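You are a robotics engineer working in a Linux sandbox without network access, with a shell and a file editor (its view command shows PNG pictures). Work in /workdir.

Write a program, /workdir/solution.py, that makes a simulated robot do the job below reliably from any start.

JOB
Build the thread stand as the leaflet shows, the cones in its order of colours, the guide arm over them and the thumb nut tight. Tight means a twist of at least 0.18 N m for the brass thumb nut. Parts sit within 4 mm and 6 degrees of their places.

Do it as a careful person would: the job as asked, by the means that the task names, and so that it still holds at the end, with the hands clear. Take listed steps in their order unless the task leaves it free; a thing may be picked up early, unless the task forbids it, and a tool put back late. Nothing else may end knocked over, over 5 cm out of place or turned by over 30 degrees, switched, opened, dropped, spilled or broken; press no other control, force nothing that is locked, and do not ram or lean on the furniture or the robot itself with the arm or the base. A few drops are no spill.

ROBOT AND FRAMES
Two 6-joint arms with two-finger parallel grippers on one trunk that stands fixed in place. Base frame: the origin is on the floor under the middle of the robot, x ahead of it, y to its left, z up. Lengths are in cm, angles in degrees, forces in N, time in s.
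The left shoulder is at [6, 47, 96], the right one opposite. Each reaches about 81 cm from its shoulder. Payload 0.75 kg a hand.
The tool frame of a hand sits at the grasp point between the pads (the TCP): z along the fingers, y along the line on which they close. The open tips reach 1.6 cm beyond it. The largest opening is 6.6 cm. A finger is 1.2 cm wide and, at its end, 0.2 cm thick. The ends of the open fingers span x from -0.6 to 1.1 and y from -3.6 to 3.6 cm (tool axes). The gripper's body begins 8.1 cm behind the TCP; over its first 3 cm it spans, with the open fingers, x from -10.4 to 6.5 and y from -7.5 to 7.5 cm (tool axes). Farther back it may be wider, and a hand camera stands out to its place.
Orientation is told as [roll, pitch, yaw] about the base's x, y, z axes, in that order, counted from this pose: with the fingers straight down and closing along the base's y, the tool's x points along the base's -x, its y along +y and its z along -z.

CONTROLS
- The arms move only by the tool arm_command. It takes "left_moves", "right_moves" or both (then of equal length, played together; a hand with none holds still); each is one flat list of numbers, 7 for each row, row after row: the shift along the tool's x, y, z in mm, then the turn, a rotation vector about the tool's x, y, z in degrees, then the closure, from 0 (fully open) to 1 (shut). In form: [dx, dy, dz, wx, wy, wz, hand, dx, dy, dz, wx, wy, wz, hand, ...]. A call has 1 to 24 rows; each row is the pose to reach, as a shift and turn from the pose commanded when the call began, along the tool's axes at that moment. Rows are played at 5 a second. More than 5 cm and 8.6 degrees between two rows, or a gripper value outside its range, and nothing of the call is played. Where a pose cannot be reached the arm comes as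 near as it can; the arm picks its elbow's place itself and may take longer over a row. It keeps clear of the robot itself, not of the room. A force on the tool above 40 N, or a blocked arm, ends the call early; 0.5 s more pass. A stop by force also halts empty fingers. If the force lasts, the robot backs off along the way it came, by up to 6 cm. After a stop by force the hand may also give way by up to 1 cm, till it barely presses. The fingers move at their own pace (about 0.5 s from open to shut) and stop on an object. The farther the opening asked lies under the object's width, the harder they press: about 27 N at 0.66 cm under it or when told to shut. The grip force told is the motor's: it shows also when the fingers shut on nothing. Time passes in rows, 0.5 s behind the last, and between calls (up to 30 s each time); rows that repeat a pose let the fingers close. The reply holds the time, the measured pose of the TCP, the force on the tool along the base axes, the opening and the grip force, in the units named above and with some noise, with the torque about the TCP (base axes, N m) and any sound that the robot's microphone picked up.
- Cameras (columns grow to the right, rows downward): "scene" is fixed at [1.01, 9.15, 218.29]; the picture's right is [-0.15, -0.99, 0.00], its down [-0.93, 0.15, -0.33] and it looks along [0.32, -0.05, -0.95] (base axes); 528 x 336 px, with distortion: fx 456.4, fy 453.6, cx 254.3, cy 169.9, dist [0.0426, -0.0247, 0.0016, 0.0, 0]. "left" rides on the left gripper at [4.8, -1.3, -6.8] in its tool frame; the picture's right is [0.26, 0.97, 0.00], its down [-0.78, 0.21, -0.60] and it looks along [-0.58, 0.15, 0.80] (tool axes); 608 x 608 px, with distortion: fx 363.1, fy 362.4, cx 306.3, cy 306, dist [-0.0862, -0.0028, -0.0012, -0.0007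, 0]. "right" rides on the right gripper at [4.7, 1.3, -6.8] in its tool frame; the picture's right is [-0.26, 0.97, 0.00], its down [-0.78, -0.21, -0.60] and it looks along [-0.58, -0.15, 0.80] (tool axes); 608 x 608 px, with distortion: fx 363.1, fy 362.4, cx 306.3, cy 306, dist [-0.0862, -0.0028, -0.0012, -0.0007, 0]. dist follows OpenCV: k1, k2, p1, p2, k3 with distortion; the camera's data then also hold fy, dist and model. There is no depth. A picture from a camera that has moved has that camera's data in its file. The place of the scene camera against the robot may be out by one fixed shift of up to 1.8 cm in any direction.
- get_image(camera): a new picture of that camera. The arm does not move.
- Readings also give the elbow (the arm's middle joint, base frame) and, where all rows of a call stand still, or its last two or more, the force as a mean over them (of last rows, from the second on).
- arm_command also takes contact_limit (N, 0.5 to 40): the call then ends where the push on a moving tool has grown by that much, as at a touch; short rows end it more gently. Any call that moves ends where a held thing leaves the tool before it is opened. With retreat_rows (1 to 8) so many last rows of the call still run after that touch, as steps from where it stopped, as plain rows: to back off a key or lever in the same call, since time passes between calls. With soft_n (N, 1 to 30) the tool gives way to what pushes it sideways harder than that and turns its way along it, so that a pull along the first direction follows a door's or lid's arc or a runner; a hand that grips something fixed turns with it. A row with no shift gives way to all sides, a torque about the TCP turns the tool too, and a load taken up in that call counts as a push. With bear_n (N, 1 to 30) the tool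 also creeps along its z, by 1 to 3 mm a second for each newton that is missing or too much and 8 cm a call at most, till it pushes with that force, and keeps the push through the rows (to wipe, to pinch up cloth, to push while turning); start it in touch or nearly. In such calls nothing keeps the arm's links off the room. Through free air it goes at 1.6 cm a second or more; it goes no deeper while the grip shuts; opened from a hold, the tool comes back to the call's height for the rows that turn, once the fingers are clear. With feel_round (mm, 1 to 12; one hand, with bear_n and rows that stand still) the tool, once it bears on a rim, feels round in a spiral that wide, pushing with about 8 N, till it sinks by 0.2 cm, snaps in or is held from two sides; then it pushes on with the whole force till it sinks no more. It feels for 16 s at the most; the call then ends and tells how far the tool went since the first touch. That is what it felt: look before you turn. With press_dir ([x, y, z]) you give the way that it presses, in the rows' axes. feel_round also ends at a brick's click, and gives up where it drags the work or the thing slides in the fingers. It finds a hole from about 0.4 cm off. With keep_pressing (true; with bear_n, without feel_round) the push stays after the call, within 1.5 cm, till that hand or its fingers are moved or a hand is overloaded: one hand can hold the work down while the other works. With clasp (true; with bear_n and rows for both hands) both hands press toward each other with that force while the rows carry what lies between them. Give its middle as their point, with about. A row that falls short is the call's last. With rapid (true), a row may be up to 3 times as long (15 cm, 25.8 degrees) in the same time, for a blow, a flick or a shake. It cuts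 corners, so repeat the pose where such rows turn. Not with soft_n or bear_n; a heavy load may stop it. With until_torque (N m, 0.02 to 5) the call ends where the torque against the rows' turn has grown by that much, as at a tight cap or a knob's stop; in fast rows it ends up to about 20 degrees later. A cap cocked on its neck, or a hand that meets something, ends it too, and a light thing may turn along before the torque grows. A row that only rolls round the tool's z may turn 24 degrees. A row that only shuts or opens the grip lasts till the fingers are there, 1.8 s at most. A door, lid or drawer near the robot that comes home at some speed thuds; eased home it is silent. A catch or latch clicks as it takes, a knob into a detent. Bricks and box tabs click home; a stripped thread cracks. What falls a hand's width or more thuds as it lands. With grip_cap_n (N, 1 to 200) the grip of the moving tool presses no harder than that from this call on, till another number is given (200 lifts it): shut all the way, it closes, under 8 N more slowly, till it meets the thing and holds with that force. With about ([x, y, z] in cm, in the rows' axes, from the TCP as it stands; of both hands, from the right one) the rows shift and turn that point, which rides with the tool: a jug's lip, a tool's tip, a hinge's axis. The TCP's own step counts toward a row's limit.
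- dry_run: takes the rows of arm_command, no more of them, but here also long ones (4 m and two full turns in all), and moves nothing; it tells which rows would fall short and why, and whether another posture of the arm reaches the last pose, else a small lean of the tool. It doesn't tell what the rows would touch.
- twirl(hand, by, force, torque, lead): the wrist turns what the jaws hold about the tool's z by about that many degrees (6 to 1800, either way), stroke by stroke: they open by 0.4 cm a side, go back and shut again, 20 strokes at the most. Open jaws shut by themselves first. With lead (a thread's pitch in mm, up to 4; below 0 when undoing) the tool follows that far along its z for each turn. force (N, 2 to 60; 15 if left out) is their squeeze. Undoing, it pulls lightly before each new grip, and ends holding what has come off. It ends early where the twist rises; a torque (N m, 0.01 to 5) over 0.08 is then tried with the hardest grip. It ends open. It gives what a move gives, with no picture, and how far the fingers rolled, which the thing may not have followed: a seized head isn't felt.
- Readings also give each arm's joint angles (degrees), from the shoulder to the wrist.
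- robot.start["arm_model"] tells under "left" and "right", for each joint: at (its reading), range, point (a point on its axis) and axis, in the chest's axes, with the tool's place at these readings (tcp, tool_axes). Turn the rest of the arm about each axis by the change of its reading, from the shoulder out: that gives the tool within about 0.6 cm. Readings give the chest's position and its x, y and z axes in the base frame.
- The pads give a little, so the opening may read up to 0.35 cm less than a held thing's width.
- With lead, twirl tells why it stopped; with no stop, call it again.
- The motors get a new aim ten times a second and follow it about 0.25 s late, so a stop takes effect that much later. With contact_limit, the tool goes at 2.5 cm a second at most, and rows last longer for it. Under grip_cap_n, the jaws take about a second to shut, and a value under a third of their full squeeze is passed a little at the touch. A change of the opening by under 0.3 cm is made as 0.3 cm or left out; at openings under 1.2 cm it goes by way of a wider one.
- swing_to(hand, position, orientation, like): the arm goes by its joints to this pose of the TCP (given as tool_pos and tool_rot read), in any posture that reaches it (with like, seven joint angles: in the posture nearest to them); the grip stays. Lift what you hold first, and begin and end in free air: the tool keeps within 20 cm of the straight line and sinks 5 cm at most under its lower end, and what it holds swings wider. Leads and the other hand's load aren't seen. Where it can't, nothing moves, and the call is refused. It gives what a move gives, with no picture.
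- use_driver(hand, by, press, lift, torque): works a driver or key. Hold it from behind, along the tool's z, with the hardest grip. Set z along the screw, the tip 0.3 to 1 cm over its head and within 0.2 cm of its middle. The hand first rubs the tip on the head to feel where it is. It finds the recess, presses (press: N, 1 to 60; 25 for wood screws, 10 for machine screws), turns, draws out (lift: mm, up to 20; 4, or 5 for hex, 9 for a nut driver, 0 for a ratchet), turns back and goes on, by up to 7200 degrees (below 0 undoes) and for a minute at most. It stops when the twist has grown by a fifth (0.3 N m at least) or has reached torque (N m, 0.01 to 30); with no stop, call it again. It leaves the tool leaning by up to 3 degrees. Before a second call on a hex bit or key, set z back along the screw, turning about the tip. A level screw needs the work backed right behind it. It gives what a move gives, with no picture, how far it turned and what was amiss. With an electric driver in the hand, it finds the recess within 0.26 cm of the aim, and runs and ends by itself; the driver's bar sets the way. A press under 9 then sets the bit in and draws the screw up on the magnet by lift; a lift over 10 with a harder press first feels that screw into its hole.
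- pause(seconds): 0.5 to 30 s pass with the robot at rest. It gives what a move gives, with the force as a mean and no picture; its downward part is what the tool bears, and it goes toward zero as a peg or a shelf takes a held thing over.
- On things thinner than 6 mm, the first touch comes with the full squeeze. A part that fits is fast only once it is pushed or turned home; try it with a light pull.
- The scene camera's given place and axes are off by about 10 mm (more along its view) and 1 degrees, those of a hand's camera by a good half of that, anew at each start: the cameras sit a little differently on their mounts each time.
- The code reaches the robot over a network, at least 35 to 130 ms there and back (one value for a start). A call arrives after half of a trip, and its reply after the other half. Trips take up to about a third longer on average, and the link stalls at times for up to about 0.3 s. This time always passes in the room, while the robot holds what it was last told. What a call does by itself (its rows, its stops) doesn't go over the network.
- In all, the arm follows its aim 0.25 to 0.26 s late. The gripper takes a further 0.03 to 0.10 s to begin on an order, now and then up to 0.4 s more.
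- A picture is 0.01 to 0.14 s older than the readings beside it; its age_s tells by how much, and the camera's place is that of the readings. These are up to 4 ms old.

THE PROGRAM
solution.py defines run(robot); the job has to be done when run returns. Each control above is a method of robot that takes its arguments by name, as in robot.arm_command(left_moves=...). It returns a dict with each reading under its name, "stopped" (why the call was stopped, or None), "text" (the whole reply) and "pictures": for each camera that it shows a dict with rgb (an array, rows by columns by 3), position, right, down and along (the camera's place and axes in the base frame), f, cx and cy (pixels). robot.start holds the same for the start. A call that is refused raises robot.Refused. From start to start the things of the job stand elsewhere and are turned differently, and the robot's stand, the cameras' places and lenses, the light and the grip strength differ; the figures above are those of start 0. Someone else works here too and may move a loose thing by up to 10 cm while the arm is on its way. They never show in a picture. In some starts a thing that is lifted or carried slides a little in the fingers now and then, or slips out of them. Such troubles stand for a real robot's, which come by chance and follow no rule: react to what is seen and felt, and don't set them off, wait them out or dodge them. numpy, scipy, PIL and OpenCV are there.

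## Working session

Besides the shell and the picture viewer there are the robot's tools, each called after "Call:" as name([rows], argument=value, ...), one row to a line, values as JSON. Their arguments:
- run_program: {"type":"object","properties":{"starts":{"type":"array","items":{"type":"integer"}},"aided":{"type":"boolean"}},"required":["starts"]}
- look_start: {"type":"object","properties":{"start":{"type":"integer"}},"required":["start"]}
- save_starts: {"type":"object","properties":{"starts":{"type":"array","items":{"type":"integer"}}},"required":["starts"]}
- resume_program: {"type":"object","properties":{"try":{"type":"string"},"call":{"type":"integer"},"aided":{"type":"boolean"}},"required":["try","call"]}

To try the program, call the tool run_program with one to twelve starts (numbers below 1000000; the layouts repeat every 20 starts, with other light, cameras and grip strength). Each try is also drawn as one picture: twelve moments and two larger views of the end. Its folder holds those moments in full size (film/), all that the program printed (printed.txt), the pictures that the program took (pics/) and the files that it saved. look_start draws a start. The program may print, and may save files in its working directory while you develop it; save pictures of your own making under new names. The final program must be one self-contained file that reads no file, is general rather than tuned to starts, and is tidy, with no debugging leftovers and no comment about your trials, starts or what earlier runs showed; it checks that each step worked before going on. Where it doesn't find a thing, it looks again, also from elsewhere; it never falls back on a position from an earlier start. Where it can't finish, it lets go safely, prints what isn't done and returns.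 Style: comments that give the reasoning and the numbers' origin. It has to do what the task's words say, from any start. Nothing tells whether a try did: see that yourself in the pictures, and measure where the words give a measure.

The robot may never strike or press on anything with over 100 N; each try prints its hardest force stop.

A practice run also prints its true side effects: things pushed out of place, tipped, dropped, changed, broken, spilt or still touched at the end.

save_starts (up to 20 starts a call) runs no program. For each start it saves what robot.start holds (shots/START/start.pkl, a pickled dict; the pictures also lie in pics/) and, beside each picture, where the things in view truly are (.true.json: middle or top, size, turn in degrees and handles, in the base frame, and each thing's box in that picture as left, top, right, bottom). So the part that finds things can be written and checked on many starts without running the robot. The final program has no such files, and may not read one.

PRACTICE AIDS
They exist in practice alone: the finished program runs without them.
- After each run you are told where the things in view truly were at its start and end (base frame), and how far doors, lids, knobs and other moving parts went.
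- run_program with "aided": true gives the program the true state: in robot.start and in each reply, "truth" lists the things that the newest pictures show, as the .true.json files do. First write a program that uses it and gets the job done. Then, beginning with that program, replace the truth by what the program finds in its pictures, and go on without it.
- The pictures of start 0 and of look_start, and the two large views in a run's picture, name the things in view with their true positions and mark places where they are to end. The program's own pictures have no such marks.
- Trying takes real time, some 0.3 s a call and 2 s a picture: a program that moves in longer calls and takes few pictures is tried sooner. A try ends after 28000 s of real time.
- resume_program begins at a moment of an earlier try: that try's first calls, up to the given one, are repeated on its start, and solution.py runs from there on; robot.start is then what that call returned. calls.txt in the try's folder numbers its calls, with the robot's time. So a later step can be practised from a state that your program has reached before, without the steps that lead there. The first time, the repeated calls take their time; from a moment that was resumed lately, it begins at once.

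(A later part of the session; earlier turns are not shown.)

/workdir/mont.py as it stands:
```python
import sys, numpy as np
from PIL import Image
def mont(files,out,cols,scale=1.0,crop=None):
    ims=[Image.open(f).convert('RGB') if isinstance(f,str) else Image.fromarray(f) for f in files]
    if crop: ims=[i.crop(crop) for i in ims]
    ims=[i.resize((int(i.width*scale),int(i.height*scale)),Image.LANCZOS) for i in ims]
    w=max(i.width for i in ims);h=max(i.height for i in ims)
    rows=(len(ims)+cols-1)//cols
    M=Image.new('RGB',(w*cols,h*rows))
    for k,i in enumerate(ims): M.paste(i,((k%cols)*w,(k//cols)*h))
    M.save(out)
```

```bash
cd /workdir; python -c "
from mont import *
import numpy as np
from PIL import Image
a=np.array(Image.open('shots/11/pics/000_scene.png').convert('RGB'))
b=np.array(Image.open('runs/002_start11/pics/000_scene.png').convert('RGB'))
mont([a[80:,160:]],'v/a.png',1,4)
mont([b],'v/b.png',1,2)
"; ls runs runs/*
```

```text
runs:
002_start11

runs/002_start11:
pics
```

View /workdir/v/a.png

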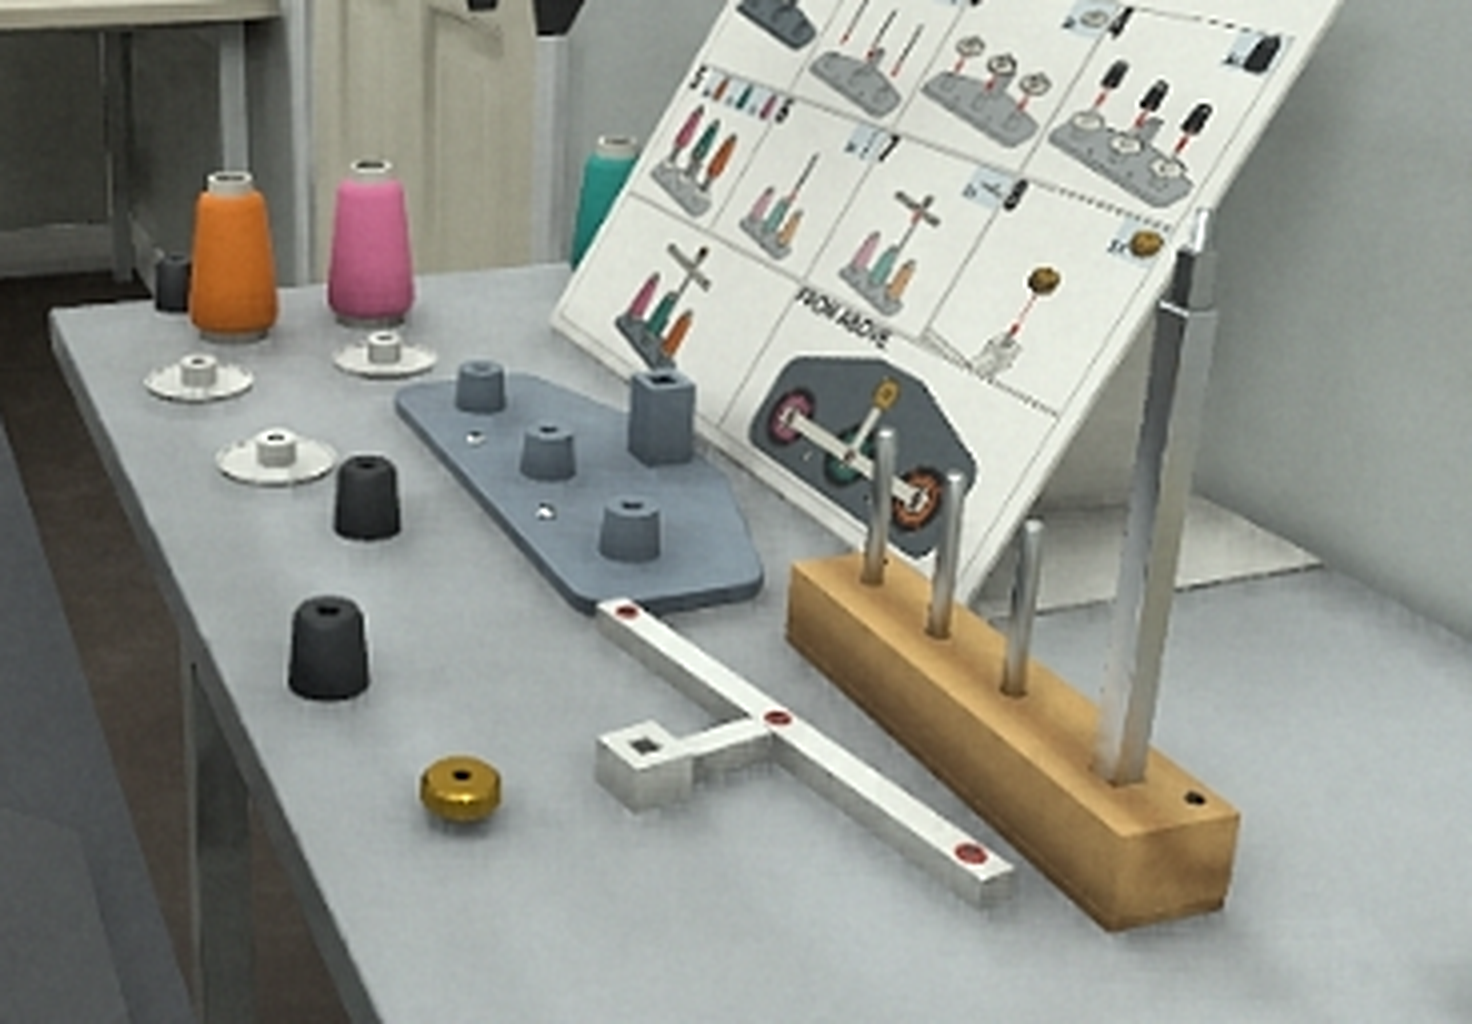

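```bash
mkdir -p /workdir/dev && cd /workdir/dev && mv ../mont.py . && cat > core.py <<'E'
import math
import numpy as np
import cv2
from scipy.spatial.transform import Rotation

UP = np.array([0.0, 0.0, 1.0])
FINGERS_DOWN = np.diag([-1.0, 1.0, -1.0])


def unit(v):
    v = np.asarray(v, float)
    return v / np.linalg.norm(v, axis=-1, keepdims=True)


def rot(vec):
    return cv2.Rodrigues(np.asarray(vec, float))[0]


def rotvec(R):
    return Rotation.from_matrix(R).as_rotvec()


def pose(R=None, p=(0, 0, 0)):
    T = np.eye(4)
    if R is not None:
        T[:3, :3] = R
    T[:3, 3] = p
    return T


def inv(T):
    return pose(T[:3, :3].T, -T[:3, :3].T @ T[:3, 3])


def apply(T, pts):
    return np.asarray(pts, float) @ T[:3, :3].T + T[:3, 3]


def rz(deg):
    return rot(UP * math.radians(deg))


def grip_axes(heading, tilt):
    """Tool axes with level jaws, the fingers `tilt` degrees from straight down toward `heading`."""
    return rz(heading) @ rot([0, -math.radians(tilt), 0]) @ FINGERS_DOWN


def to_rpy(R):
    return Rotation.from_matrix(R @ FINGERS_DOWN).as_euler("xyz", degrees=True)


def from_rpy(rpy):
    return Rotation.from_euler("xyz", rpy, degrees=True).as_matrix() @ FINGERS_DOWN


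class Kinematics:
    JOINTS = [0, 1, 3, 4, 5, 6]

    def __init__(self, start, side):
        m = start["arm_model"][side]
        chest = pose(np.array(start["chest axes"], float).T, start["chest position"])
        self.points = apply(chest, np.array(m["point"])[self.JOINTS])
        self.axes = unit(np.array(m["axis"])[self.JOINTS] @ chest[:3, :3].T)
        self.range = np.array(m["range"], float)[self.JOINTS]
        u, _, vt = np.linalg.svd(np.array(m["tool_axes"]).T)
        self.tool = chest @ pose(u @ vt, m["tcp"])
        self.at = np.array(m["at"], float)[self.JOINTS]
        tool, self.points, self.axes = self.chain(np.zeros(6))
        self.tool, self.at = tool, np.zeros(6)
        self.shoulder = self.points[1]
        upper, fore = self.points[2] - self.points[1], self.points[4] - self.points[2]
        self.upper, self.fore = np.linalg.norm(upper), np.linalg.norm(fore)
        self.upper_lean = math.atan2(upper[0], upper[2])
        self.hand = np.linalg.norm(tool[:3, 3] - self.points[4])
        self.signs = np.sign(self.axes[[0, 3, 5], 2])

    def chain(self, q):
        T, points, axes = np.eye(4), [], []
        for p, a, d in zip(self.points, self.axes, np.radians(q - self.at)):
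            points.append(T[:3, :3] @ p + T[:3, 3])
            axes.append(T[:3, :3] @ a)
            R = rot(a * d)
            T = T @ pose(R, p - R @ p)
        return T @ self.tool, np.array(points), np.array(axes)

    def forward(self, q):
        return self.chain(np.asarray(q, float))[0]

    def inverse(self, T, flip=False):
        w = T[:3, 3] - self.hand * T[:3, 2] - self.shoulder
        d = np.linalg.norm(w)
        if d >= self.upper + self.fore - 0.02:
            return None
        az = math.atan2(w[1], w[0])
        lean = math.atan2(math.hypot(w[0], w[1]), w[2])
        a = math.acos((self.upper ** 2 + d * d - self.fore ** 2) / (2 * self.upper * d))
        b = math.acos((self.fore ** 2 + d * d - self.upper ** 2) / (2 * self.fore * d))
        q2, fore = lean - a - self.upper_lean, lean + b
        M = (rot(UP * az) @ rot([0, fore, 0])).T @ T[:3, :3] @ self.tool[:3, :3].T
        s = -1 if flip else 1
        q5 = math.atan2(s * M[1, 2], s * M[0, 2])
        q6 = s * math.acos(np.clip(M[2, 2], -1, 1))
        q7 = math.atan2(s * M[2, 1], -s * M[2, 0])
        return np.degrees([az * self.signs[0], q2, fore - q2, q5 * self.signs[1], q6, q7 * self.signs[2]])


class Lens:
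    def __init__(self, pic):
        self.f = np.array([pic["f"], pic.get("fy", pic["f"])], float)
        self.c = np.array([pic["cx"], pic["cy"]], float)
        self.dist = np.array(pic.get("dist", np.zeros(5)), float)

    def project(self, pts):
        pts = np.asarray(pts, float)
        z = np.maximum(pts[..., 2], 1e-3)
        x, y = pts[..., 0] / z, pts[..., 1] / z
        k1, k2, p1, p2, k3 = self.dist
        r2 = np.minimum(x * x + y * y, 2.5)
        g = 1 + r2 * (k1 + r2 * (k2 + r2 * k3))
        u = x * g + 2 * p1 * x * y + p2 * (r2 + 2 * x * x)
        v = y * g + p1 * (r2 + 2 * y * y) + 2 * p2 * x * y
        return np.stack([u, v], -1) * self.f + self.c

    def rays(self, px):
        px = np.asarray(px, float)
        K = np.array([[self.f[0], 0, self.c[0]], [0, self.f[1], self.c[1]], [0, 0, 1]])
        xy = cv2.undistortPointsIter(px.reshape(-1, 1, 2), K, self.dist, None, None,
                                     (cv2.TERM_CRITERIA_COUNT, 20, 0)).reshape(px.shape)
        return unit(np.concatenate([xy, np.ones(px.shape[:-1] + (1,))], -1))


def camera_pose(pic):
    u, _, vt = np.linalg.svd(np.array([pic["right"], pic["down"], pic["along"]], float).T)
    return pose(u @ vt, pic["position"])
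E
cat > t0.py <<'E'
from core import *
import pickle
np.set_printoptions(precision=3,suppress=True,linewidth=150)
s=pickle.load(open('../shots/0/start.pkl','rb'))
for side in ['left','right']:
    k=Kinematics(s,side)
    print(k.points,k.axes,k.tool,k.upper,k.fore,k.hand,k.upper_lean,k.signs)
    for i in [0,3,7]:
        s2=pickle.load(open(f'../shots/{i}/start.pkl','rb'))
        q=np.array(s2[side+'_joint angles'])[k.JOINTS]
        T=k.forward(q); print(T[:3,3],s2[side+'_tool_pos'],to_rpy(T[:3,:3]),s2[side+'_tool_rot'],k.inverse(T),q)
        Tt=pose(from_rpy(s2[side+'_tool_rot']),s2[side+'_tool_pos'])
        print((inv(Tt)@camera_pose(s2['pictures'][side]))[:3].ravel())
    q=np.array([20,30,50,40,-50,70.]);print(k.inverse(k.forward(q),True))
def onplane(pic,px,z):
    T=camera_pose(pic);r=Lens(pic).rays(np.array(px,float))@T[:3,:3].T
    return T[:3,3]+r*((z-T[2,3])/r[...,2])[...,None]
p=s['pictures']['scene']
f=lambda u,v:(130+u/5-.4,30+v/5-.4)
print(onplane(p,[f(464,680),f(608,660),f(750,638)],77),onplane(p,[f(593,565)],78.5),onplane(p,[f(624,790),f(796,860),f(475,897)],77.2))
E
python t0.py
```

```text
[[  6.02   47.01   91.21 ]
 [  6.02   47.01   96.02 ]
 [ 11.975  47.009 126.015]
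 [ 11.97   47.009 146.019]
 [ 11.978  47.009 156.015]
 [ 11.977  47.014 166.486]] [[ 0.  0. -1.]
 [ 0.  1.  0.]
 [ 0.  1.  0.]
 [-0. -0. -1.]
 [ 0.  1.  0.]
 [-0.  0. -1.]] [[  1.      0.001  -0.001  11.972]
 [ -0.001   1.     -0.     47.013]
 [  0.001   0.      1.    175.986]
 [  0.      0.      0.      1.   ]] 30.57992315229061 30.00048499607968 19.97144622106167 0.195983913913585 [-1. -1. -1.]
[38.771 15.722 98.073] [38.77, 15.7, 98.1] [ 0.557  0.541 -0.053] [0.5, 0.5, -0.1] [43.704 19.991 77.92  -0.006 82.894 43.6  ] [43.7 20.  77.9  0.  82.9 43.6]
[ 0.255 -0.775 -0.578  4.708  0.967  0.205  0.152 -1.258  0.001 -0.598  0.802 -6.89 ]
[ 32.161  14.971 106.459] [32.1, 14.95, 106.46] [ 0.548  0.404 -0.054] [0.5, 0.4, -0.1] [50.806 11.192 74.716 -0.007 94.797 50.7  ] [50.8 11.2 74.7  0.  94.8 50.7]
[ 0.257 -0.775 -0.577  4.676  0.966  0.207  0.154 -1.258  0.    -0.597  0.802 -6.889]
[34.281  8.772 98.007] [34.27, 8.79, 97.96] [ 0.669  0.578 -0.144] [0.7, 0.6, -0.1] [53.506 24.793 70.517  0.093 85.596 53.301] [53.5 24.8 70.5  0.1 85.6 53.3]
[ 0.257 -0.776 -0.576  4.76   0.966  0.207  0.153 -1.244  0.001 -0.596  0.803 -6.886]
[ 20.011  30.002  49.995  40.023 -49.998  69.972]
[[  6.02  -46.99   91.22 ]
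 [  6.02  -46.99   96.02 ]
 [ 11.976 -46.994 126.025]
 [ 11.978 -46.992 146.028]
 [ 11.984 -46.991 156.031]
 [ 11.986 -46.992 166.508]] [[ 0.  0.  1.]
 [-0.  1.  0.]
 [-0.  1. -0.]
 [ 0. -0.  1.]
 [ 0.  1. -0.]
 [ 0.  0.  1.]] [[  1.     -0.001  -0.001  11.983]
 [  0.001   1.      0.    -46.986]
 [  0.001  -0.      1.    176.004]
 [  0.      0.      0.      1.   ]] 30.590027786845834 30.006715915265662 19.972773728954593 0.19596177222564753 [1. 1. 1.]
[ 31.6   -72.653 100.25 ] [31.55, -72.68, 100.27] [1.493 1.44  0.071] [1.4, 1.4, 0.0] [-45.11    2.877  97.642   0.001  81.578 -45.211] [-45.1   2.9  97.6   0.   81.6 -45.2]
[-0.257 -0.775 -0.577  4.886  0.966 -0.207 -0.153  1.275 -0.    -0.597  0.802 -6.723]
[ 32.8   -71.532 102.75 ] [32.79, -71.53, 102.75] [ 1.271  1.646 -0.013] [1.3, 1.6, 0.0] [-42.41    2.376  93.443  -0.199  86.279 -42.41 ] [-42.4   2.4  93.4  -0.2  86.3 -42.4]
[-0.256 -0.776 -0.577  4.861  0.967 -0.205 -0.153  1.333  0.    -0.597  0.803 -6.728]
[ 29.976 -18.896 109.544] [29.98, -18.9, 109.55] [-0.521  0.277  0.038] [-0.4, 0.2, 0.0] [49.614  2.69  80.027 -0.102 97.887 49.513] [49.6  2.7 80.  -0.1 97.9 49.5]
[-0.255 -0.777 -0.576  4.773  0.967 -0.203 -0.153  1.143  0.002 -0.596  0.803 -6.732]
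[ 20.013  30.002  49.994  40.006 -50.001  69.986]
[[52.096 11.749 77.   ]
 [52.022  2.192 77.   ]
 [52.108 -7.32  77.   ]] [[58.284  2.219 78.5  ]] [[42.917  2.552 77.2  ]
 [36.59  -7.564 77.2  ]
 [37.344 12.995 77.2  ]]
```

```bash
cd /workdir/dev && cat > devlib.py <<'E'
import pickle, time
np.set_printoptions(precision=2, suppress=True, linewidth=170)

class Rec:
    """Development wrapper: records every call and reply."""
    def __init__(self, robot):
        self._r = robot; self.start = robot.start; self.Refused = robot.Refused
        self.log = [("start", {}, self._strip(robot.start))]
        self.notes = []
    def _strip(self, r):
        r = dict(r)
        if "pictures" in r and r["pictures"]:
            r["pictures"] = {c: {k: v for k, v in p.items() if k != "rgb"} for c, p in r["pictures"].items()}
        return r
    def __getattr__(self, name):
        f = getattr(self._r, name)
        def call(**kw):
            try:
                r = f(**kw)
            except self.Refused as e:
                self.log.append((name, kw, {"refused": str(e)})); raise
            self.log.append((name, kw, self._strip(r)))
            return r
        return call
    def save(self):
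        pickle.dump(self.log, open("log.pkl", "wb"))

class Simple:
    def __init__(self, robot, side):
        self.robot, self.side = robot, side
        self.kin = Kinematics(robot.start, side)
        self.r = robot.start; self.grip = 0.0
    @property
    def T(self):
        return pose(from_rpy(self.r[self.side + "_tool_rot"]), self.r[self.side + "_tool_pos"])
    def show(self, tag=""):
        r, s = self.r, self.side
        print(tag, "n=%d t=%.1f" % (len(self.robot.log) - 1, r["clock"]), r[s + "_tool_pos"], r[s + "_tool_rot"], "F", r[s + "_wrist_force"], "M", r[s + "_torque"], "w", r[s + "_width"], r[s + "_grasp_force"], "q", r[s + "_joint angles"], r["stopped"])
    def swing(self, p, heading, tilt, spin=0, flip=False):
        R = grip_axes(heading, tilt) @ rz(spin)
        q = self.kin.inverse(pose(R, p), flip)
        kw = {} if q is None else {"like": [float(v) for v in np.insert(q, 2, 0)]}
        try:
            self.r = self.robot.swing_to(hand=self.side, position=[float(v) for v in p], orientation=[float(v) for v in to_rpy(R)], **kw)
        except self.robot.Refused as e:
            print("refused", p, heading, tilt, spin, q, e); return False
        self.goal = pose(R, p)
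        self.show("swing %s %s %s %s" % (p, heading, tilt, spin)); return True
    def rows(self, D, step=2.0, turn=6.0, hold=1, **kw):
        w = np.degrees(rotvec(D[:3, :3])); d = D[:3, 3]
        n = int(max(1, np.ceil(np.linalg.norm(d) / step), np.ceil(np.linalg.norm(w) / turn)))
        n = min(n, 24 - hold)
        rows = []
        for i in list(range(1, n + 1)) + [n] * hold:
            rows += [*(d * 10 * i / n), *(w * i / n), self.grip]
        self.r = self.robot.arm_command(**{self.side + "_moves": [float(v) for v in rows]}, **kw)
        return self.r
    def to(self, T, **kw):
        return self.rows(inv(self.T) @ T, **kw)
    def by(self, d, **kw):
        return self.rows(pose(None, self.T[:3, :3].T @ np.array(d, float)), **kw)
    def pic(self, cam=None):
        r = self.robot.get_image(camera=cam or self.side)
        return r["pictures"][cam or self.side]

def run(robot):
    rec = Rec(robot)
    try:
        main(rec)
    finally:
        rec.save()
E
cat > e1.py <<'E'
def main(robot):
    L, R = Simple(robot, "left"), Simple(robot, "right")
    L.swing([28, 30, 100], -30, 0); print(L.r["text"], L.r.keys())
    R.swing([34, -12, 92], 30, 0); R.pic()
    R.by([0,0,0.5]); R.show(); print(R.r["text"], R.r.keys(), R.r["pictures"].keys())
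    for p, h, t, s in [([34,-6,86],10,0,0), ([36,-12,84],50,15,0), ([36,-4,84],0,30,0), ([36,-12,84],60,45,0), ([40,-10,88],60,45,0)]:
        if R.swing(p, h, t, s): R.pic()
    L.swing([30, 20, 100], -60, 45); L.pic()
    R.swing([30, -15, 105], 60, 45); R.pic(); L.pic(); R.pic("scene")
    L.swing([28, 30, 100], -30, 0)
    for p, h, t, s in [([36,-12,100],70,30,180), ([42,-8,88],70,30,180), ([44,0,86],70,45,180), ([45,-22,92],70,30,180), ([38,-27,85],70,20,180)]:
        if R.swing(p, h, t, s): R.pic()
    for k in range(6):
        R.by([0.1,0,0]); R.show("x+1mm")
    for k in range(8):
        R.by([-0.1,0,0]); R.show("x-1mm")
    for k in range(8):
        R.by([0,0,0.2]); R.show("z+2mm")
    for k in range(8):
        R.by([0,0,-0.2]); R.show("z-2mm")
E
cat core.py devlib.py e1.py > ../solution.py
```

```text
(no output)
```

Call:
run_program(starts=[9], aided=true)

```text
start 9: the program ran to its end; ended at 58 s after 61 calls; force stops 0; side effects: none; picture: runs/003_start9/film.png
truly, at the start (base frame, cm): spindle middle [50.0, -20.0, 79.3], turned -90.0 degrees; cone dish middle [32.4, 20.4, 74.8], turned -57.0 degrees; tapered sleeve middle [36.9, 10.9, 75.6], turned 67.0 degrees; overlock cone middle [42.1, 30.5, 79.0], turned -79.0 degrees; spindle middle [50.0, -24.5, 79.3], turned -90.0 degrees; cone dish middle [42.2, 21.3, 74.8], turned -19.0 degrees; tapered sleeve middle [32.1, -2.9, 75.6], turned -77.0 degrees; overlock cone middle [52.7, 32.5, 79.0], turned 60.0 degrees; spindle middle [50.0, -29.0, 79.3], turned -90.0 degrees; cone dish middle [50.9, 20.5, 74.8], turned -90.0 degrees; tapered sleeve middle [36.0, -10.1, 75.6], turned 17.0 degrees; overlock cone middle [30.5, 31.8, 79.0], turned -91.0 degrees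; square mast middle [50.0, -34.5, 85.6], turned -90.0 degrees; thread guide arm middle [38.2, -25.5, 74.9], turned 84.0 degrees; brass thumb nut middle [29.6, 8.5, 74.7], turned -142.0 degrees; thread stand leaflet middle [64.7, 4.0, 87.3], turned -90.0 degrees
truly, at the end (base frame, cm): spindle middle [50.0, -20.0, 79.3], turned -90.0 degrees; cone dish middle [32.4, 20.4, 74.8], turned -57.0 degrees; tapered sleeve middle [36.9, 10.9, 75.6], turned 67.0 degrees; overlock cone middle [42.1, 30.5, 79.0], turned -79.0 degrees; spindle middle [50.0, -24.5, 79.3], turned -90.0 degrees; cone dish middle [42.2, 21.3, 74.8], turned -19.0 degrees; tapered sleeve middle [32.1, -2.9, 75.6], turned -77.0 degrees; overlock cone middle [52.7, 32.5, 79.0], turned 60.0 degrees; spindle middle [50.0, -29.0, 79.3], turned -90.0 degrees; cone dish middle [50.9, 20.5, 74.8], turned -90.0 degrees; tapered sleeve middle [36.0, -10.1, 75.6], turned 17.0 degrees; overlock cone middle [30.5, 31.8, 79.0], turned -91.0 degrees; square mast middle [50.0, -34.5, 85.6], turned -90.0 degrees; thread guide arm middle [38.2, -25.5, 74.9], turned 84.0 degrees; brass thumb nut middle [29.6, 8.5, 74.7], turned -142.0 degrees; thread stand leaflet middle [64.7, 4.0, 87.3], turned -90.0 degrees
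1 q [24.6, 11.2, 0.0, 124.4, 25.3, 34.4, 114.9] None
z+2mm n=47 t=44.0 [37.48, -27.33, 84.04] [-1.2, 18.5, -110.4] F [4.1, 1.6, -4.8] M [0.04, -0.21, -0.06] w 6.6 0.0 q [24.6, 10.9, 0.0, 124.5, 25.0, 34.7, 115.3] None
z+2mm n=48 t=45.0 [37.41, -27.34, 84.25] [-1.3, 18.5, -110.4] F [3.1, 1.3, -4.9] M [0.04, -0.22, -0.05] w 6.6 0.0 q [24.6, 10.6, 0.0, 124.5, 24.7, 35.1, 115.6] None
z+2mm n=49 t=46.0 [37.32, -27.36, 84.4] [-1.4, 18.4, -110.4] F [2.0, 0.5, -5.9] M [0.06, -0.2, -0.09] w 6.6 0.1 q [24.6, 10.3, 0.0, 124.4, 24.5, 35.5, 115.8] None
z+2mm n=50 t=46.9 [37.29, -27.38, 84.61] [-1.3, 18.5, -110.4] F [3.7, 1.1, -5.3] M [0.05, -0.19, -0.06] w 6.6 0.0 q [24.6, 9.9, 0.0, 124.4, 24.4, 35.8, 116.1] None
z+2mm n=51 t=47.9 [37.27, -27.36, 84.78] [-1.4, 18.4, -110.4] F [2.5, 1.1, -6.1] M [0.04, -0.18, -0.08] w 6.6 0.0 q [24.6, 9.6, 0.0, 124.4, 24.1, 36.1, 116.4] None
z+2mm n=52 t=48.9 [37.18, -27.42, 84.97] [-1.5, 18.3, -110.3] F [0.6, 0.2, -5.2] M [0.08, -0.21, -0.08] w 6.6 0.1 q [24.6, 9.3, 0.0, 124.4, 23.8, 36.6, 116.6] None
z+2mm n=53 t=49.9 [37.19, -27.43, 85.05] [-1.4, 18.3, -110.4] F [2.0, 0.4, -6.0] M [0.06, -0.19, -0.06] w 6.6 0.1 q [24.6, 9.2, 0.0, 124.3, 23.7, 36.7, 116.8] None
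z-2mm n=54 t=50.8 [37.21, -27.41, 85.08] [-1.4, 18.3, -110.4] F [0.0, 0.2, -5.1] M [-0.02, -0.05, -0.01] w 6.6 0.1 q [24.6, 9.1, 0.0, 124.3, 23.7, 36.7, 116.8] None
z-2mm n=55 t=51.9 [37.27, -27.36, 85.14] [-1.2, 18.5, -110.3] F [-0.3, -0.9, -1.6] M [-0.05, 0.19, 0.09] w 6.6 0.0 q [24.6, 9.1, 0.0, 124.3, 23.9, 36.5, 116.7] None
z-2mm n=56 t=52.9 [37.37, -27.32, 85.18] [-1.0, 18.8, -110.3] F [1.5, 0.7, 0.3] M [-0.05, 0.18, 0.08] w 6.6 0.0 q [24.6, 9.1, 0.0, 124.2, 24.1, 36.3, 116.4] None
z-2mm n=57 t=53.8 [37.55, -27.26, 85.22] [-0.7, 19.1, -110.2] F [1.8, 0.8, 1.5] M [-0.05, 0.17, 0.1] w 6.6 0.1 q [24.6, 9.1, 0.0, 124.2, 24.3, 35.8, 116.2] None
z-2mm n=58 t=54.8 [37.63, -27.21, 85.23] [-0.4, 19.4, -110.1] F [1.5, 0.6, 1.7] M [-0.07, 0.17, 0.07] w 6.6 0.1 q [24.6, 9.1, 0.0, 124.3, 24.6, 35.5, 115.9] None
z-2mm n=59 t=55.8 [37.74, -27.15, 85.26] [-0.2, 19.6, -110.0] F [0.0, -0.4, 2.3] M [-0.05, 0.17, 0.09] w 6.6 0.0 q [24.6, 9.1, 0.0, 124.3, 24.7, 35.2, 115.7] None
z-2mm n=60 t=56.7 [37.83, -27.15, 85.13] [0.1, 19.8, -109.9] F [0.9, 0.7, 3.7] M [-0.06, 0.2, 0.09] w 6.6 0.1 q [24.6, 9.3, 0.0, 124.4, 25.1, 34.7, 115.2] None
z-2mm n=61 t=57.7 [37.82, -27.14, 85.0] [0.1, 19.8, -110.0] F [1.1, 0.0, 3.3] M [-0.06, 0.17, 0.06] w 6.6 0.1 q [24.6, 9.5, 0.0, 124.4, 25.2, 34.4, 115.1] None
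```

```bash
cd /workdir; ls runs/003_start9 runs/003_start9/pics; head -c 7500 runs/003_start9/printed.txt; head -5 runs/003_start9/calls.txt | cut -c1-200
```

```text
runs/003_start9:
calls.txt
film
film.png
log.pkl
pics
printed.txt
solution.py

runs/003_start9/pics:
000_left.json
000_left.png
000_right.json
000_right.png
000_scene.json
000_scene.png
003_right.json
003_right.png
007_right.json
007_right.png
009_right.json
009_right.png
011_right.json
011_right.png
014_right.json
014_right.png
016_right.json
016_right.png
018_left.json
018_left.png
021_right.json
021_right.png
022_left.json
022_left.png
023_scene.json
023_scene.png
026_right.json
026_right.png
029_right.json
029_right.png
031_right.json
031_right.png
033_right.json
033_right.png
035_right.json
035_right.png
swing [28, 30, 100] -30 0 0 n=1 t=1.7 [28.05, 29.89, 99.38] [0.2, 1.5, -30.0] F [5.8, -5.2, 1.8] M [0.2, 0.17, 0.04] w 6.6 0.0 q [37.8, -12.5, 0.0, 116.4, 0.0, 77.6, 7.7] None
clock: 1.7
left_tool_pos: [28.05, 29.89, 99.38]
left_tool_rot: [0.2, 1.5, -30.0]
left_wrist_force: [5.8, -5.2, 1.8]
left_torque: [0.2, 0.17, 0.04]
left_width: 6.6
left_grasp_force: 0.0
left_joint angles: [37.8, -12.5, 0.0, 116.4, 0.0, 77.6, 7.7]
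left_elbow: [5.5, 47.4, 126.61]
right_tool_pos: [27.09, -10.42, 107.91]
right_tool_rot: [-0.7, 0.2, 0.1]
right_wrist_force: [-0.1, -1.0, -0.4]
right_torque: [0.08, 0.0, 0.02]
right_width: 6.6
right_grasp_force: 0.0
right_joint angles: [60.1, 13.4, 0.0, 68.8, -0.1, 98.5, 59.9]
right_elbow: [12.39, -35.98, 123.79]
chest position: [-0.01, 0.01, 95.99]
chest axes: [[1.0, 0.0, 0.0], [0.0, 1.0, 0.0], [0.0, 0.0, 1.0]] dict_keys(['stopped', 'text', 'clock', 'left_tool_pos', 'left_tool_rot', 'left_wrist_force', 'left_torque', 'left_width', 'left_grasp_force', 'left_joint angles', 'left_elbow', 'right_tool_pos', 'right_tool_rot', 'right_wrist_force', 'right_torque', 'right_width', 'right_grasp_force', 'right_joint angles', 'right_elbow', 'chest position', 'chest axes', 'truth', 'pictures'])
swing [34, -12, 92] 30 0 0 n=2 t=3.0 [33.83, -11.95, 91.94] [-0.2, 0.6, 29.8] F [0.0, 1.0, 2.6] M [-0.09, 0.13, -0.02] w 6.6 0.0 q [51.5, 21.7, 0.0, 87.3, 0.1, 71.7, 21.7] None
 n=4 t=4.1 [33.79, -12.09, 91.86] [-0.3, 0.9, 29.9] F [-1.9, -2.3, -0.4] M [0.16, -0.1, -0.05] w 6.6 0.0 q [51.5, 21.7, 0.0, 87.4, 0.1, 71.9, 21.5] None
clock: 4.1
left_tool_pos: [28.01, 29.96, 99.34]
left_tool_rot: [0.2, 1.5, -30.0]
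left_wrist_force: [4.6, -4.8, 1.3]
left_torque: [0.13, 0.15, 0.01]
left_width: 6.6
left_grasp_force: 0.1
left_joint angles: [37.7, -12.6, 0.0, 116.7, 0.1, 77.5, 7.6]
left_elbow: [5.39, 47.51, 126.62]
right_tool_pos: [33.79, -12.09, 91.86]
right_tool_rot: [-0.3, 0.9, 29.9]
right_wrist_force: [-1.9, -2.3, -0.4]
right_torque: [0.16, -0.1, -0.05]
right_width: 6.6
right_grasp_force: 0.0
right_joint angles: [51.5, 21.7, 0.0, 87.4, 0.1, 71.9, 21.5]
right_elbow: [16.41, -33.99, 121.7]
right joints allow a turn about the tool's z of: [150.0, -190.0]
chest position: [-0.01, 0.01, 95.99]
chest axes: [[1.0, 0.0, 0.0], [0.0, 1.0, 0.0], [0.0, 0.0, 1.0]] dict_keys(['stopped', 'text', 'clock', 'left_tool_pos', 'left_tool_rot', 'left_wrist_force', 'left_torque', 'left_width', 'left_grasp_force', 'left_joint angles', 'left_elbow', 'right_tool_pos', 'right_tool_rot', 'right_wrist_force', 'right_torque', 'right_width', 'right_grasp_force', 'right_joint angles', 'right_elbow', "right joints allow a turn about the tool's z of", 'chest position', 'chest axes', 'truth', 'pictures']) dict_keys([])
swing [34, -6, 86] 10 0 0 n=5 t=5.1 [33.77, -6.56, 85.45] [-0.9, 0.9, 10.3] F [-4.8, -7.2, 0.5] M [-0.15, 0.13, -0.04] w 6.6 0.1 q [55.5, 34.7, 0.0, 78.6, 0.0, 68.1, 45.1] None
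swing [36, -12, 84] 50 15 0 n=7 t=6.6 [35.52, -12.36, 82.03] [0.1, -12.3, 50.0] F [4.9, 6.3, -3.5] M [-0.07, 0.13, 0.0] w 6.6 0.1 q [49.5, 25.1, 0.0, 104.3, 0.3, 38.3, -0.8] None
swing [36, -4, 84] 0 30 0 n=9 t=8.6 [35.89, -4.45, 83.37] [-0.7, -29.3, 0.4] F [-3.9, -8.3, 2.2] M [0.17, 0.07, 0.04] w 6.6 0.1 q [64.8, 35.0, 0.0, 88.1, -35.6, 49.9, 86.2] None
swing [36, -12, 84] 60 45 0 n=11 t=12.6 [35.58, -12.17, 82.26] [1.0, -43.0, 59.6] F [4.3, 5.7, -5.6] M [0.11, -0.01, 0.11] w 6.6 0.0 q [44.9, 20.5, 0.0, 126.4, 128.0, 13.9, -139.8] None
swing [40, -10, 88] 60 45 0 n=13 t=14.5 [39.28, -10.44, 85.59] [1.3, -42.1, 59.6] F [0.9, 2.0, -4.8] M [0.03, 0.05, 0.04] w 6.6 0.1 q [42.7, 20.1, 0.0, 116.3, 76.2, 12.9, -88.7] None
swing [30, 20, 100] -60 45 0 n=15 t=16.3 [30.08, 20.02, 99.09] [-0.7, -43.2, -59.6] F [6.0, -5.3, 1.8] M [0.13, 0.18, -0.13] w 6.6 0.0 q [41.0, -19.1, 0.0, 134.0, 30.5, 27.0, -41.6] None
swing [30, -15, 105] 60 45 0 n=17 t=18.4 [30.21, -14.84, 103.85] [0.5, -43.6, 59.6] F [5.2, 5.4, -0.7] M [0.14, -0.11, -0.09] w 6.6 0.0 q [49.2, -15.4, 0.0, 121.2, 14.5, 31.9, -19.9] None
swing [28, 30, 100] -30 0 0 n=21 t=20.4 [27.67, 30.12, 99.52] [-0.1, 0.4, -30.5] F [-5.9, 3.9, -4.1] M [-0.19, -0.16, 0.0] w 6.6 0.0 q [37.8, -14.2, 0.0, 117.7, 0.1, 76.8, 7.3] None
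swing [36, -12, 100] 70 30 180 n=22 t=23.3 [35.72, -12.16, 99.47] [-0.1, 29.2, -109.6] F [-6.6, -4.9, -2.6] M [0.11, -0.21, -0.04] w 6.6 0.1 q [44.1, 4.1, 0.0, 102.5, 17.1, 48.0, 145.0] None
swing [42, -8, 88] 70 30 180 n=24 t=24.6 [41.42, -8.33, 87.41] [-0.6, 29.1, -110.0] F [-5.7, -4.8, 2.1] M [-0.15, 0.15, 0.07] w 6.6 0.0 q [42.4, 25.2, 0.0, 96.4, 24.3, 34.8, 135.0] None
swing [44, 0, 86] 70 45 180 n=26 t=25.9 [43.71, -0.45, 85.18] [-1.0, 43.9, -110.4] F [-4.7, -5.8, 3.5] M [-0.06, 0.13, 0.12] w 6.6 0.1 q [45.2, 36.2, 0.0, 88.7, 52.2, 22.5, 111.8] None
swing [45, -22, 92] 70 30 180 n=28 t=27.2 [44.96, -21.81, 90.28] [-1.6, 28.8, -110.6] F [6.8, 4.1, -2.9] M [0.08, -0.17, -0.09] w 6.6 0.1 q [23.9, 15.6, 0.0, 105.6, 31.9, 43.4, 113.5] None
swing [38, -27, 85] 70 20 180 n=30 t=28.4 [37.78, -27.16, 83.75] [-1.5, 18.6, -110.5] F [7.3, 2.2, -4.3] M [0.03, 0.19, 0.01] w 6.6 0.2 q [24.5, 11.9, 0.0, 123.7, 25.4, 34.7, 115.0] None
x+1mm n=32 t=29.5 [37.65, -27.25, 83.72] [-1.4, 18.5, -110.5] F [5.3, 2.3, -2.9] M [0.0, 0.1, -0.02] w 6.6 0.1 q [24.5, 11.8, 0.0, 124.1, 25.4, 34.5, 115.0] None
x+1mm n=33 t=30.4 [37.65, -27.25, 83.74] [-1.4, 18.5, -110.5] F [3.4, 1.6, -3.5] M [0.05, -0.03, -0.05] w 6.6 0.1 q [24.5, 11.7, 0.0, 124.1, 25.4, 34.5, 114.9] None
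x+1mm n=34 t=31.4 [37.66, -27.26, 83.75] [-1.3, 18.5, -110.4] F [0.1, 0.1, -3.8] M [0.09, -0.1, -0.07] w 6.6 0.0 q [24.5, 11.7, 0.0, 124.1, 25.3, 34.5, 114.9] None
x+1mm n=35 t=32.4 [37.76, -27.23, 83.8] [-1.3, 18.6, -110.4] F [-1.8, -0.5, -4.4] M [0.05, -0.17, -0.16] w 6.6 0.0 q [24.5, 11.7, 0.0, 123.9, 25.3, 34.5, 114.9] None
x+1mm n=36 t=33.4 [37.86, -27.22, 83.88] [-1.1, 18.7, -110.4] F [-2.7, 0.3, -3.3] M [0.02, -0.18, -0.11] w 6.6 0.1 q [24.5, 11.7, 0.0, 123.8, 25.3, 34.5, 114.9] None
x+1mm n=37 t=34.3 [38.0, -27.16, 84.02] [-1.0, 18.9, -110.4] F [-2.0, -0.5, -3.0] M [0.04, -0.13, -0.12] w 6.6 0.1 q [24.4, 11.7, 0.0, 123.5, 25.3, 34.6, 114.9] None
x-1mm n=38 t=35.3 [38.02, -27.16, 84.04] [-1.0, 18.9, -110.4] F [1.0, 0.7, -2.6] M [0.02, -0.08, -0.06] w 6.6 0.1 q [24.4, 11.7, 0.0, 123.5, 25.3, 34.6, 114.9] None
x-1mm n=39 t=36.3 [38.02, -27.17, 84.04] [-1.0, 18.9, -110.3] F [3.2, 0.6, -2.9] M [0.04, 0.0, -0.07] w 6.6 0.1 q [24.4, 11.6, 0.0, 123.5, 25.3, 34.6, 114.9] None
x-1mm n=40 t=37.2 [38.01, -27.17, 84.04] [-1.0, 18.9, -110.4] F [3.9, 1.1, -2.4] M [0.03, 0.01, -0.02] w 6.6 0.0 q [24.4, 11.6, 0.0, 123.5, 25.3, 34.6, 114.9] None
x-1mm n=41 t=38.2 [37.96, -27.2, 84.02] [-1.0, 18.8, -110.4] F [6.2, 2.7, -2.1] M [0.05, 0.1, 0.0] w 6.6 0.1 q [24.4, 11.6, 0.0, 123.6, 25.3, 34.6, 114.9] None
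x-1mm n=42 t=39.2 [37.81, -27.29, 83.88] [-1.2, 18.7, -110.4] F [6.7, 2.6, -1.2] M [-0.09, 0.18, 0.08] w 6.6 0.0 q [24.4, 11.6, 0.0, 123.9, 25.3, 34.6, 114.9] None
x-1mm n=43 t=40.1 [37.72, -27.3, 83.83] [-1.2, 18.6, -110.4] F [6.3, 2.4, -2.6] M [-0.02, 0.16, 0.07] w 6.6 0.1 q [24.5, 11.6, 0.0, 124.1, 25.3, 34.5, 114.9] None
x-1mm n=44 t=41.1 [37.6, -27.29, 83.77] [-1.3, 18.5, -110.4] F [8.0, 2.3, -3.0] M [-0.03, 0.16, 0.09] w 6.6 0.1 q [24.5, 11.5, 0.0, 124.2, 25.3, 34.5, 114.9] None
x-1mm n=45 t=42.1 [37.59, -27.29, 83.78] [-1.3, 18.5, -110.3] F [6.3, 2.6, -2.6] M [-0.02, 0.17, 0.09] w 6.6 0.1 q [24.5, 11.5, 0.0, 124.3, 25.3, 34.5, 114.9] None
z+2mm n=46 t=43.0 [37.51, -27.31, 83.91] [-1.2, 18.6, -110.3] F [6.8, 2.0, -3.7] M [0.0, 0.01 1.7 s swing_to
2 3.0 s swing_to
3 3.1 s get_image
4 4.1 s arm_command
5 5.1 s swing_to
```

```bash
cd /workdir/dev; cat > pv.py <<'E'
import sys, numpy as np, glob
from PIL import Image, ImageDraw
from mont import mont
# usage: pv.py run cols scale name[r] ...   (r = turn upright)
run=glob.glob(f'/workdir/runs/{sys.argv[1]}_*')[0]; cols=int(sys.argv[2]); sc=float(sys.argv[3]); ims=[]
for n in sys.argv[4:]:
    crop=None
    if ':' in n: n,c=n.split(':'); crop=[int(x) for x in c.split(',')]
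    r=n.endswith('r'); n=n.rstrip('r')
    f=sorted(glob.glob(f'{run}/pics/{int(n):03d}_*.png'))[0]
    im=Image.open(f).convert('RGB')
    if crop: im=im.crop(crop)
    if r: im=im.rotate(180)
    im=im.resize((int(im.width*sc),int(im.height*sc)),Image.LANCZOS)
    ImageDraw.Draw(im).text((3,3),f.split('/')[-1],fill=(255,255,0))
    ims.append(np.array(im))
mont(ims,'/workdir/v/a.png',cols)
E
python pv.py 003 3 1 3r 7r 9r 11r 16r 18r; cp ../v/a.png ../v/b.png; python pv.py 003 3 1 21r 22r 26 29 31 33
```

```text
(no output)
```

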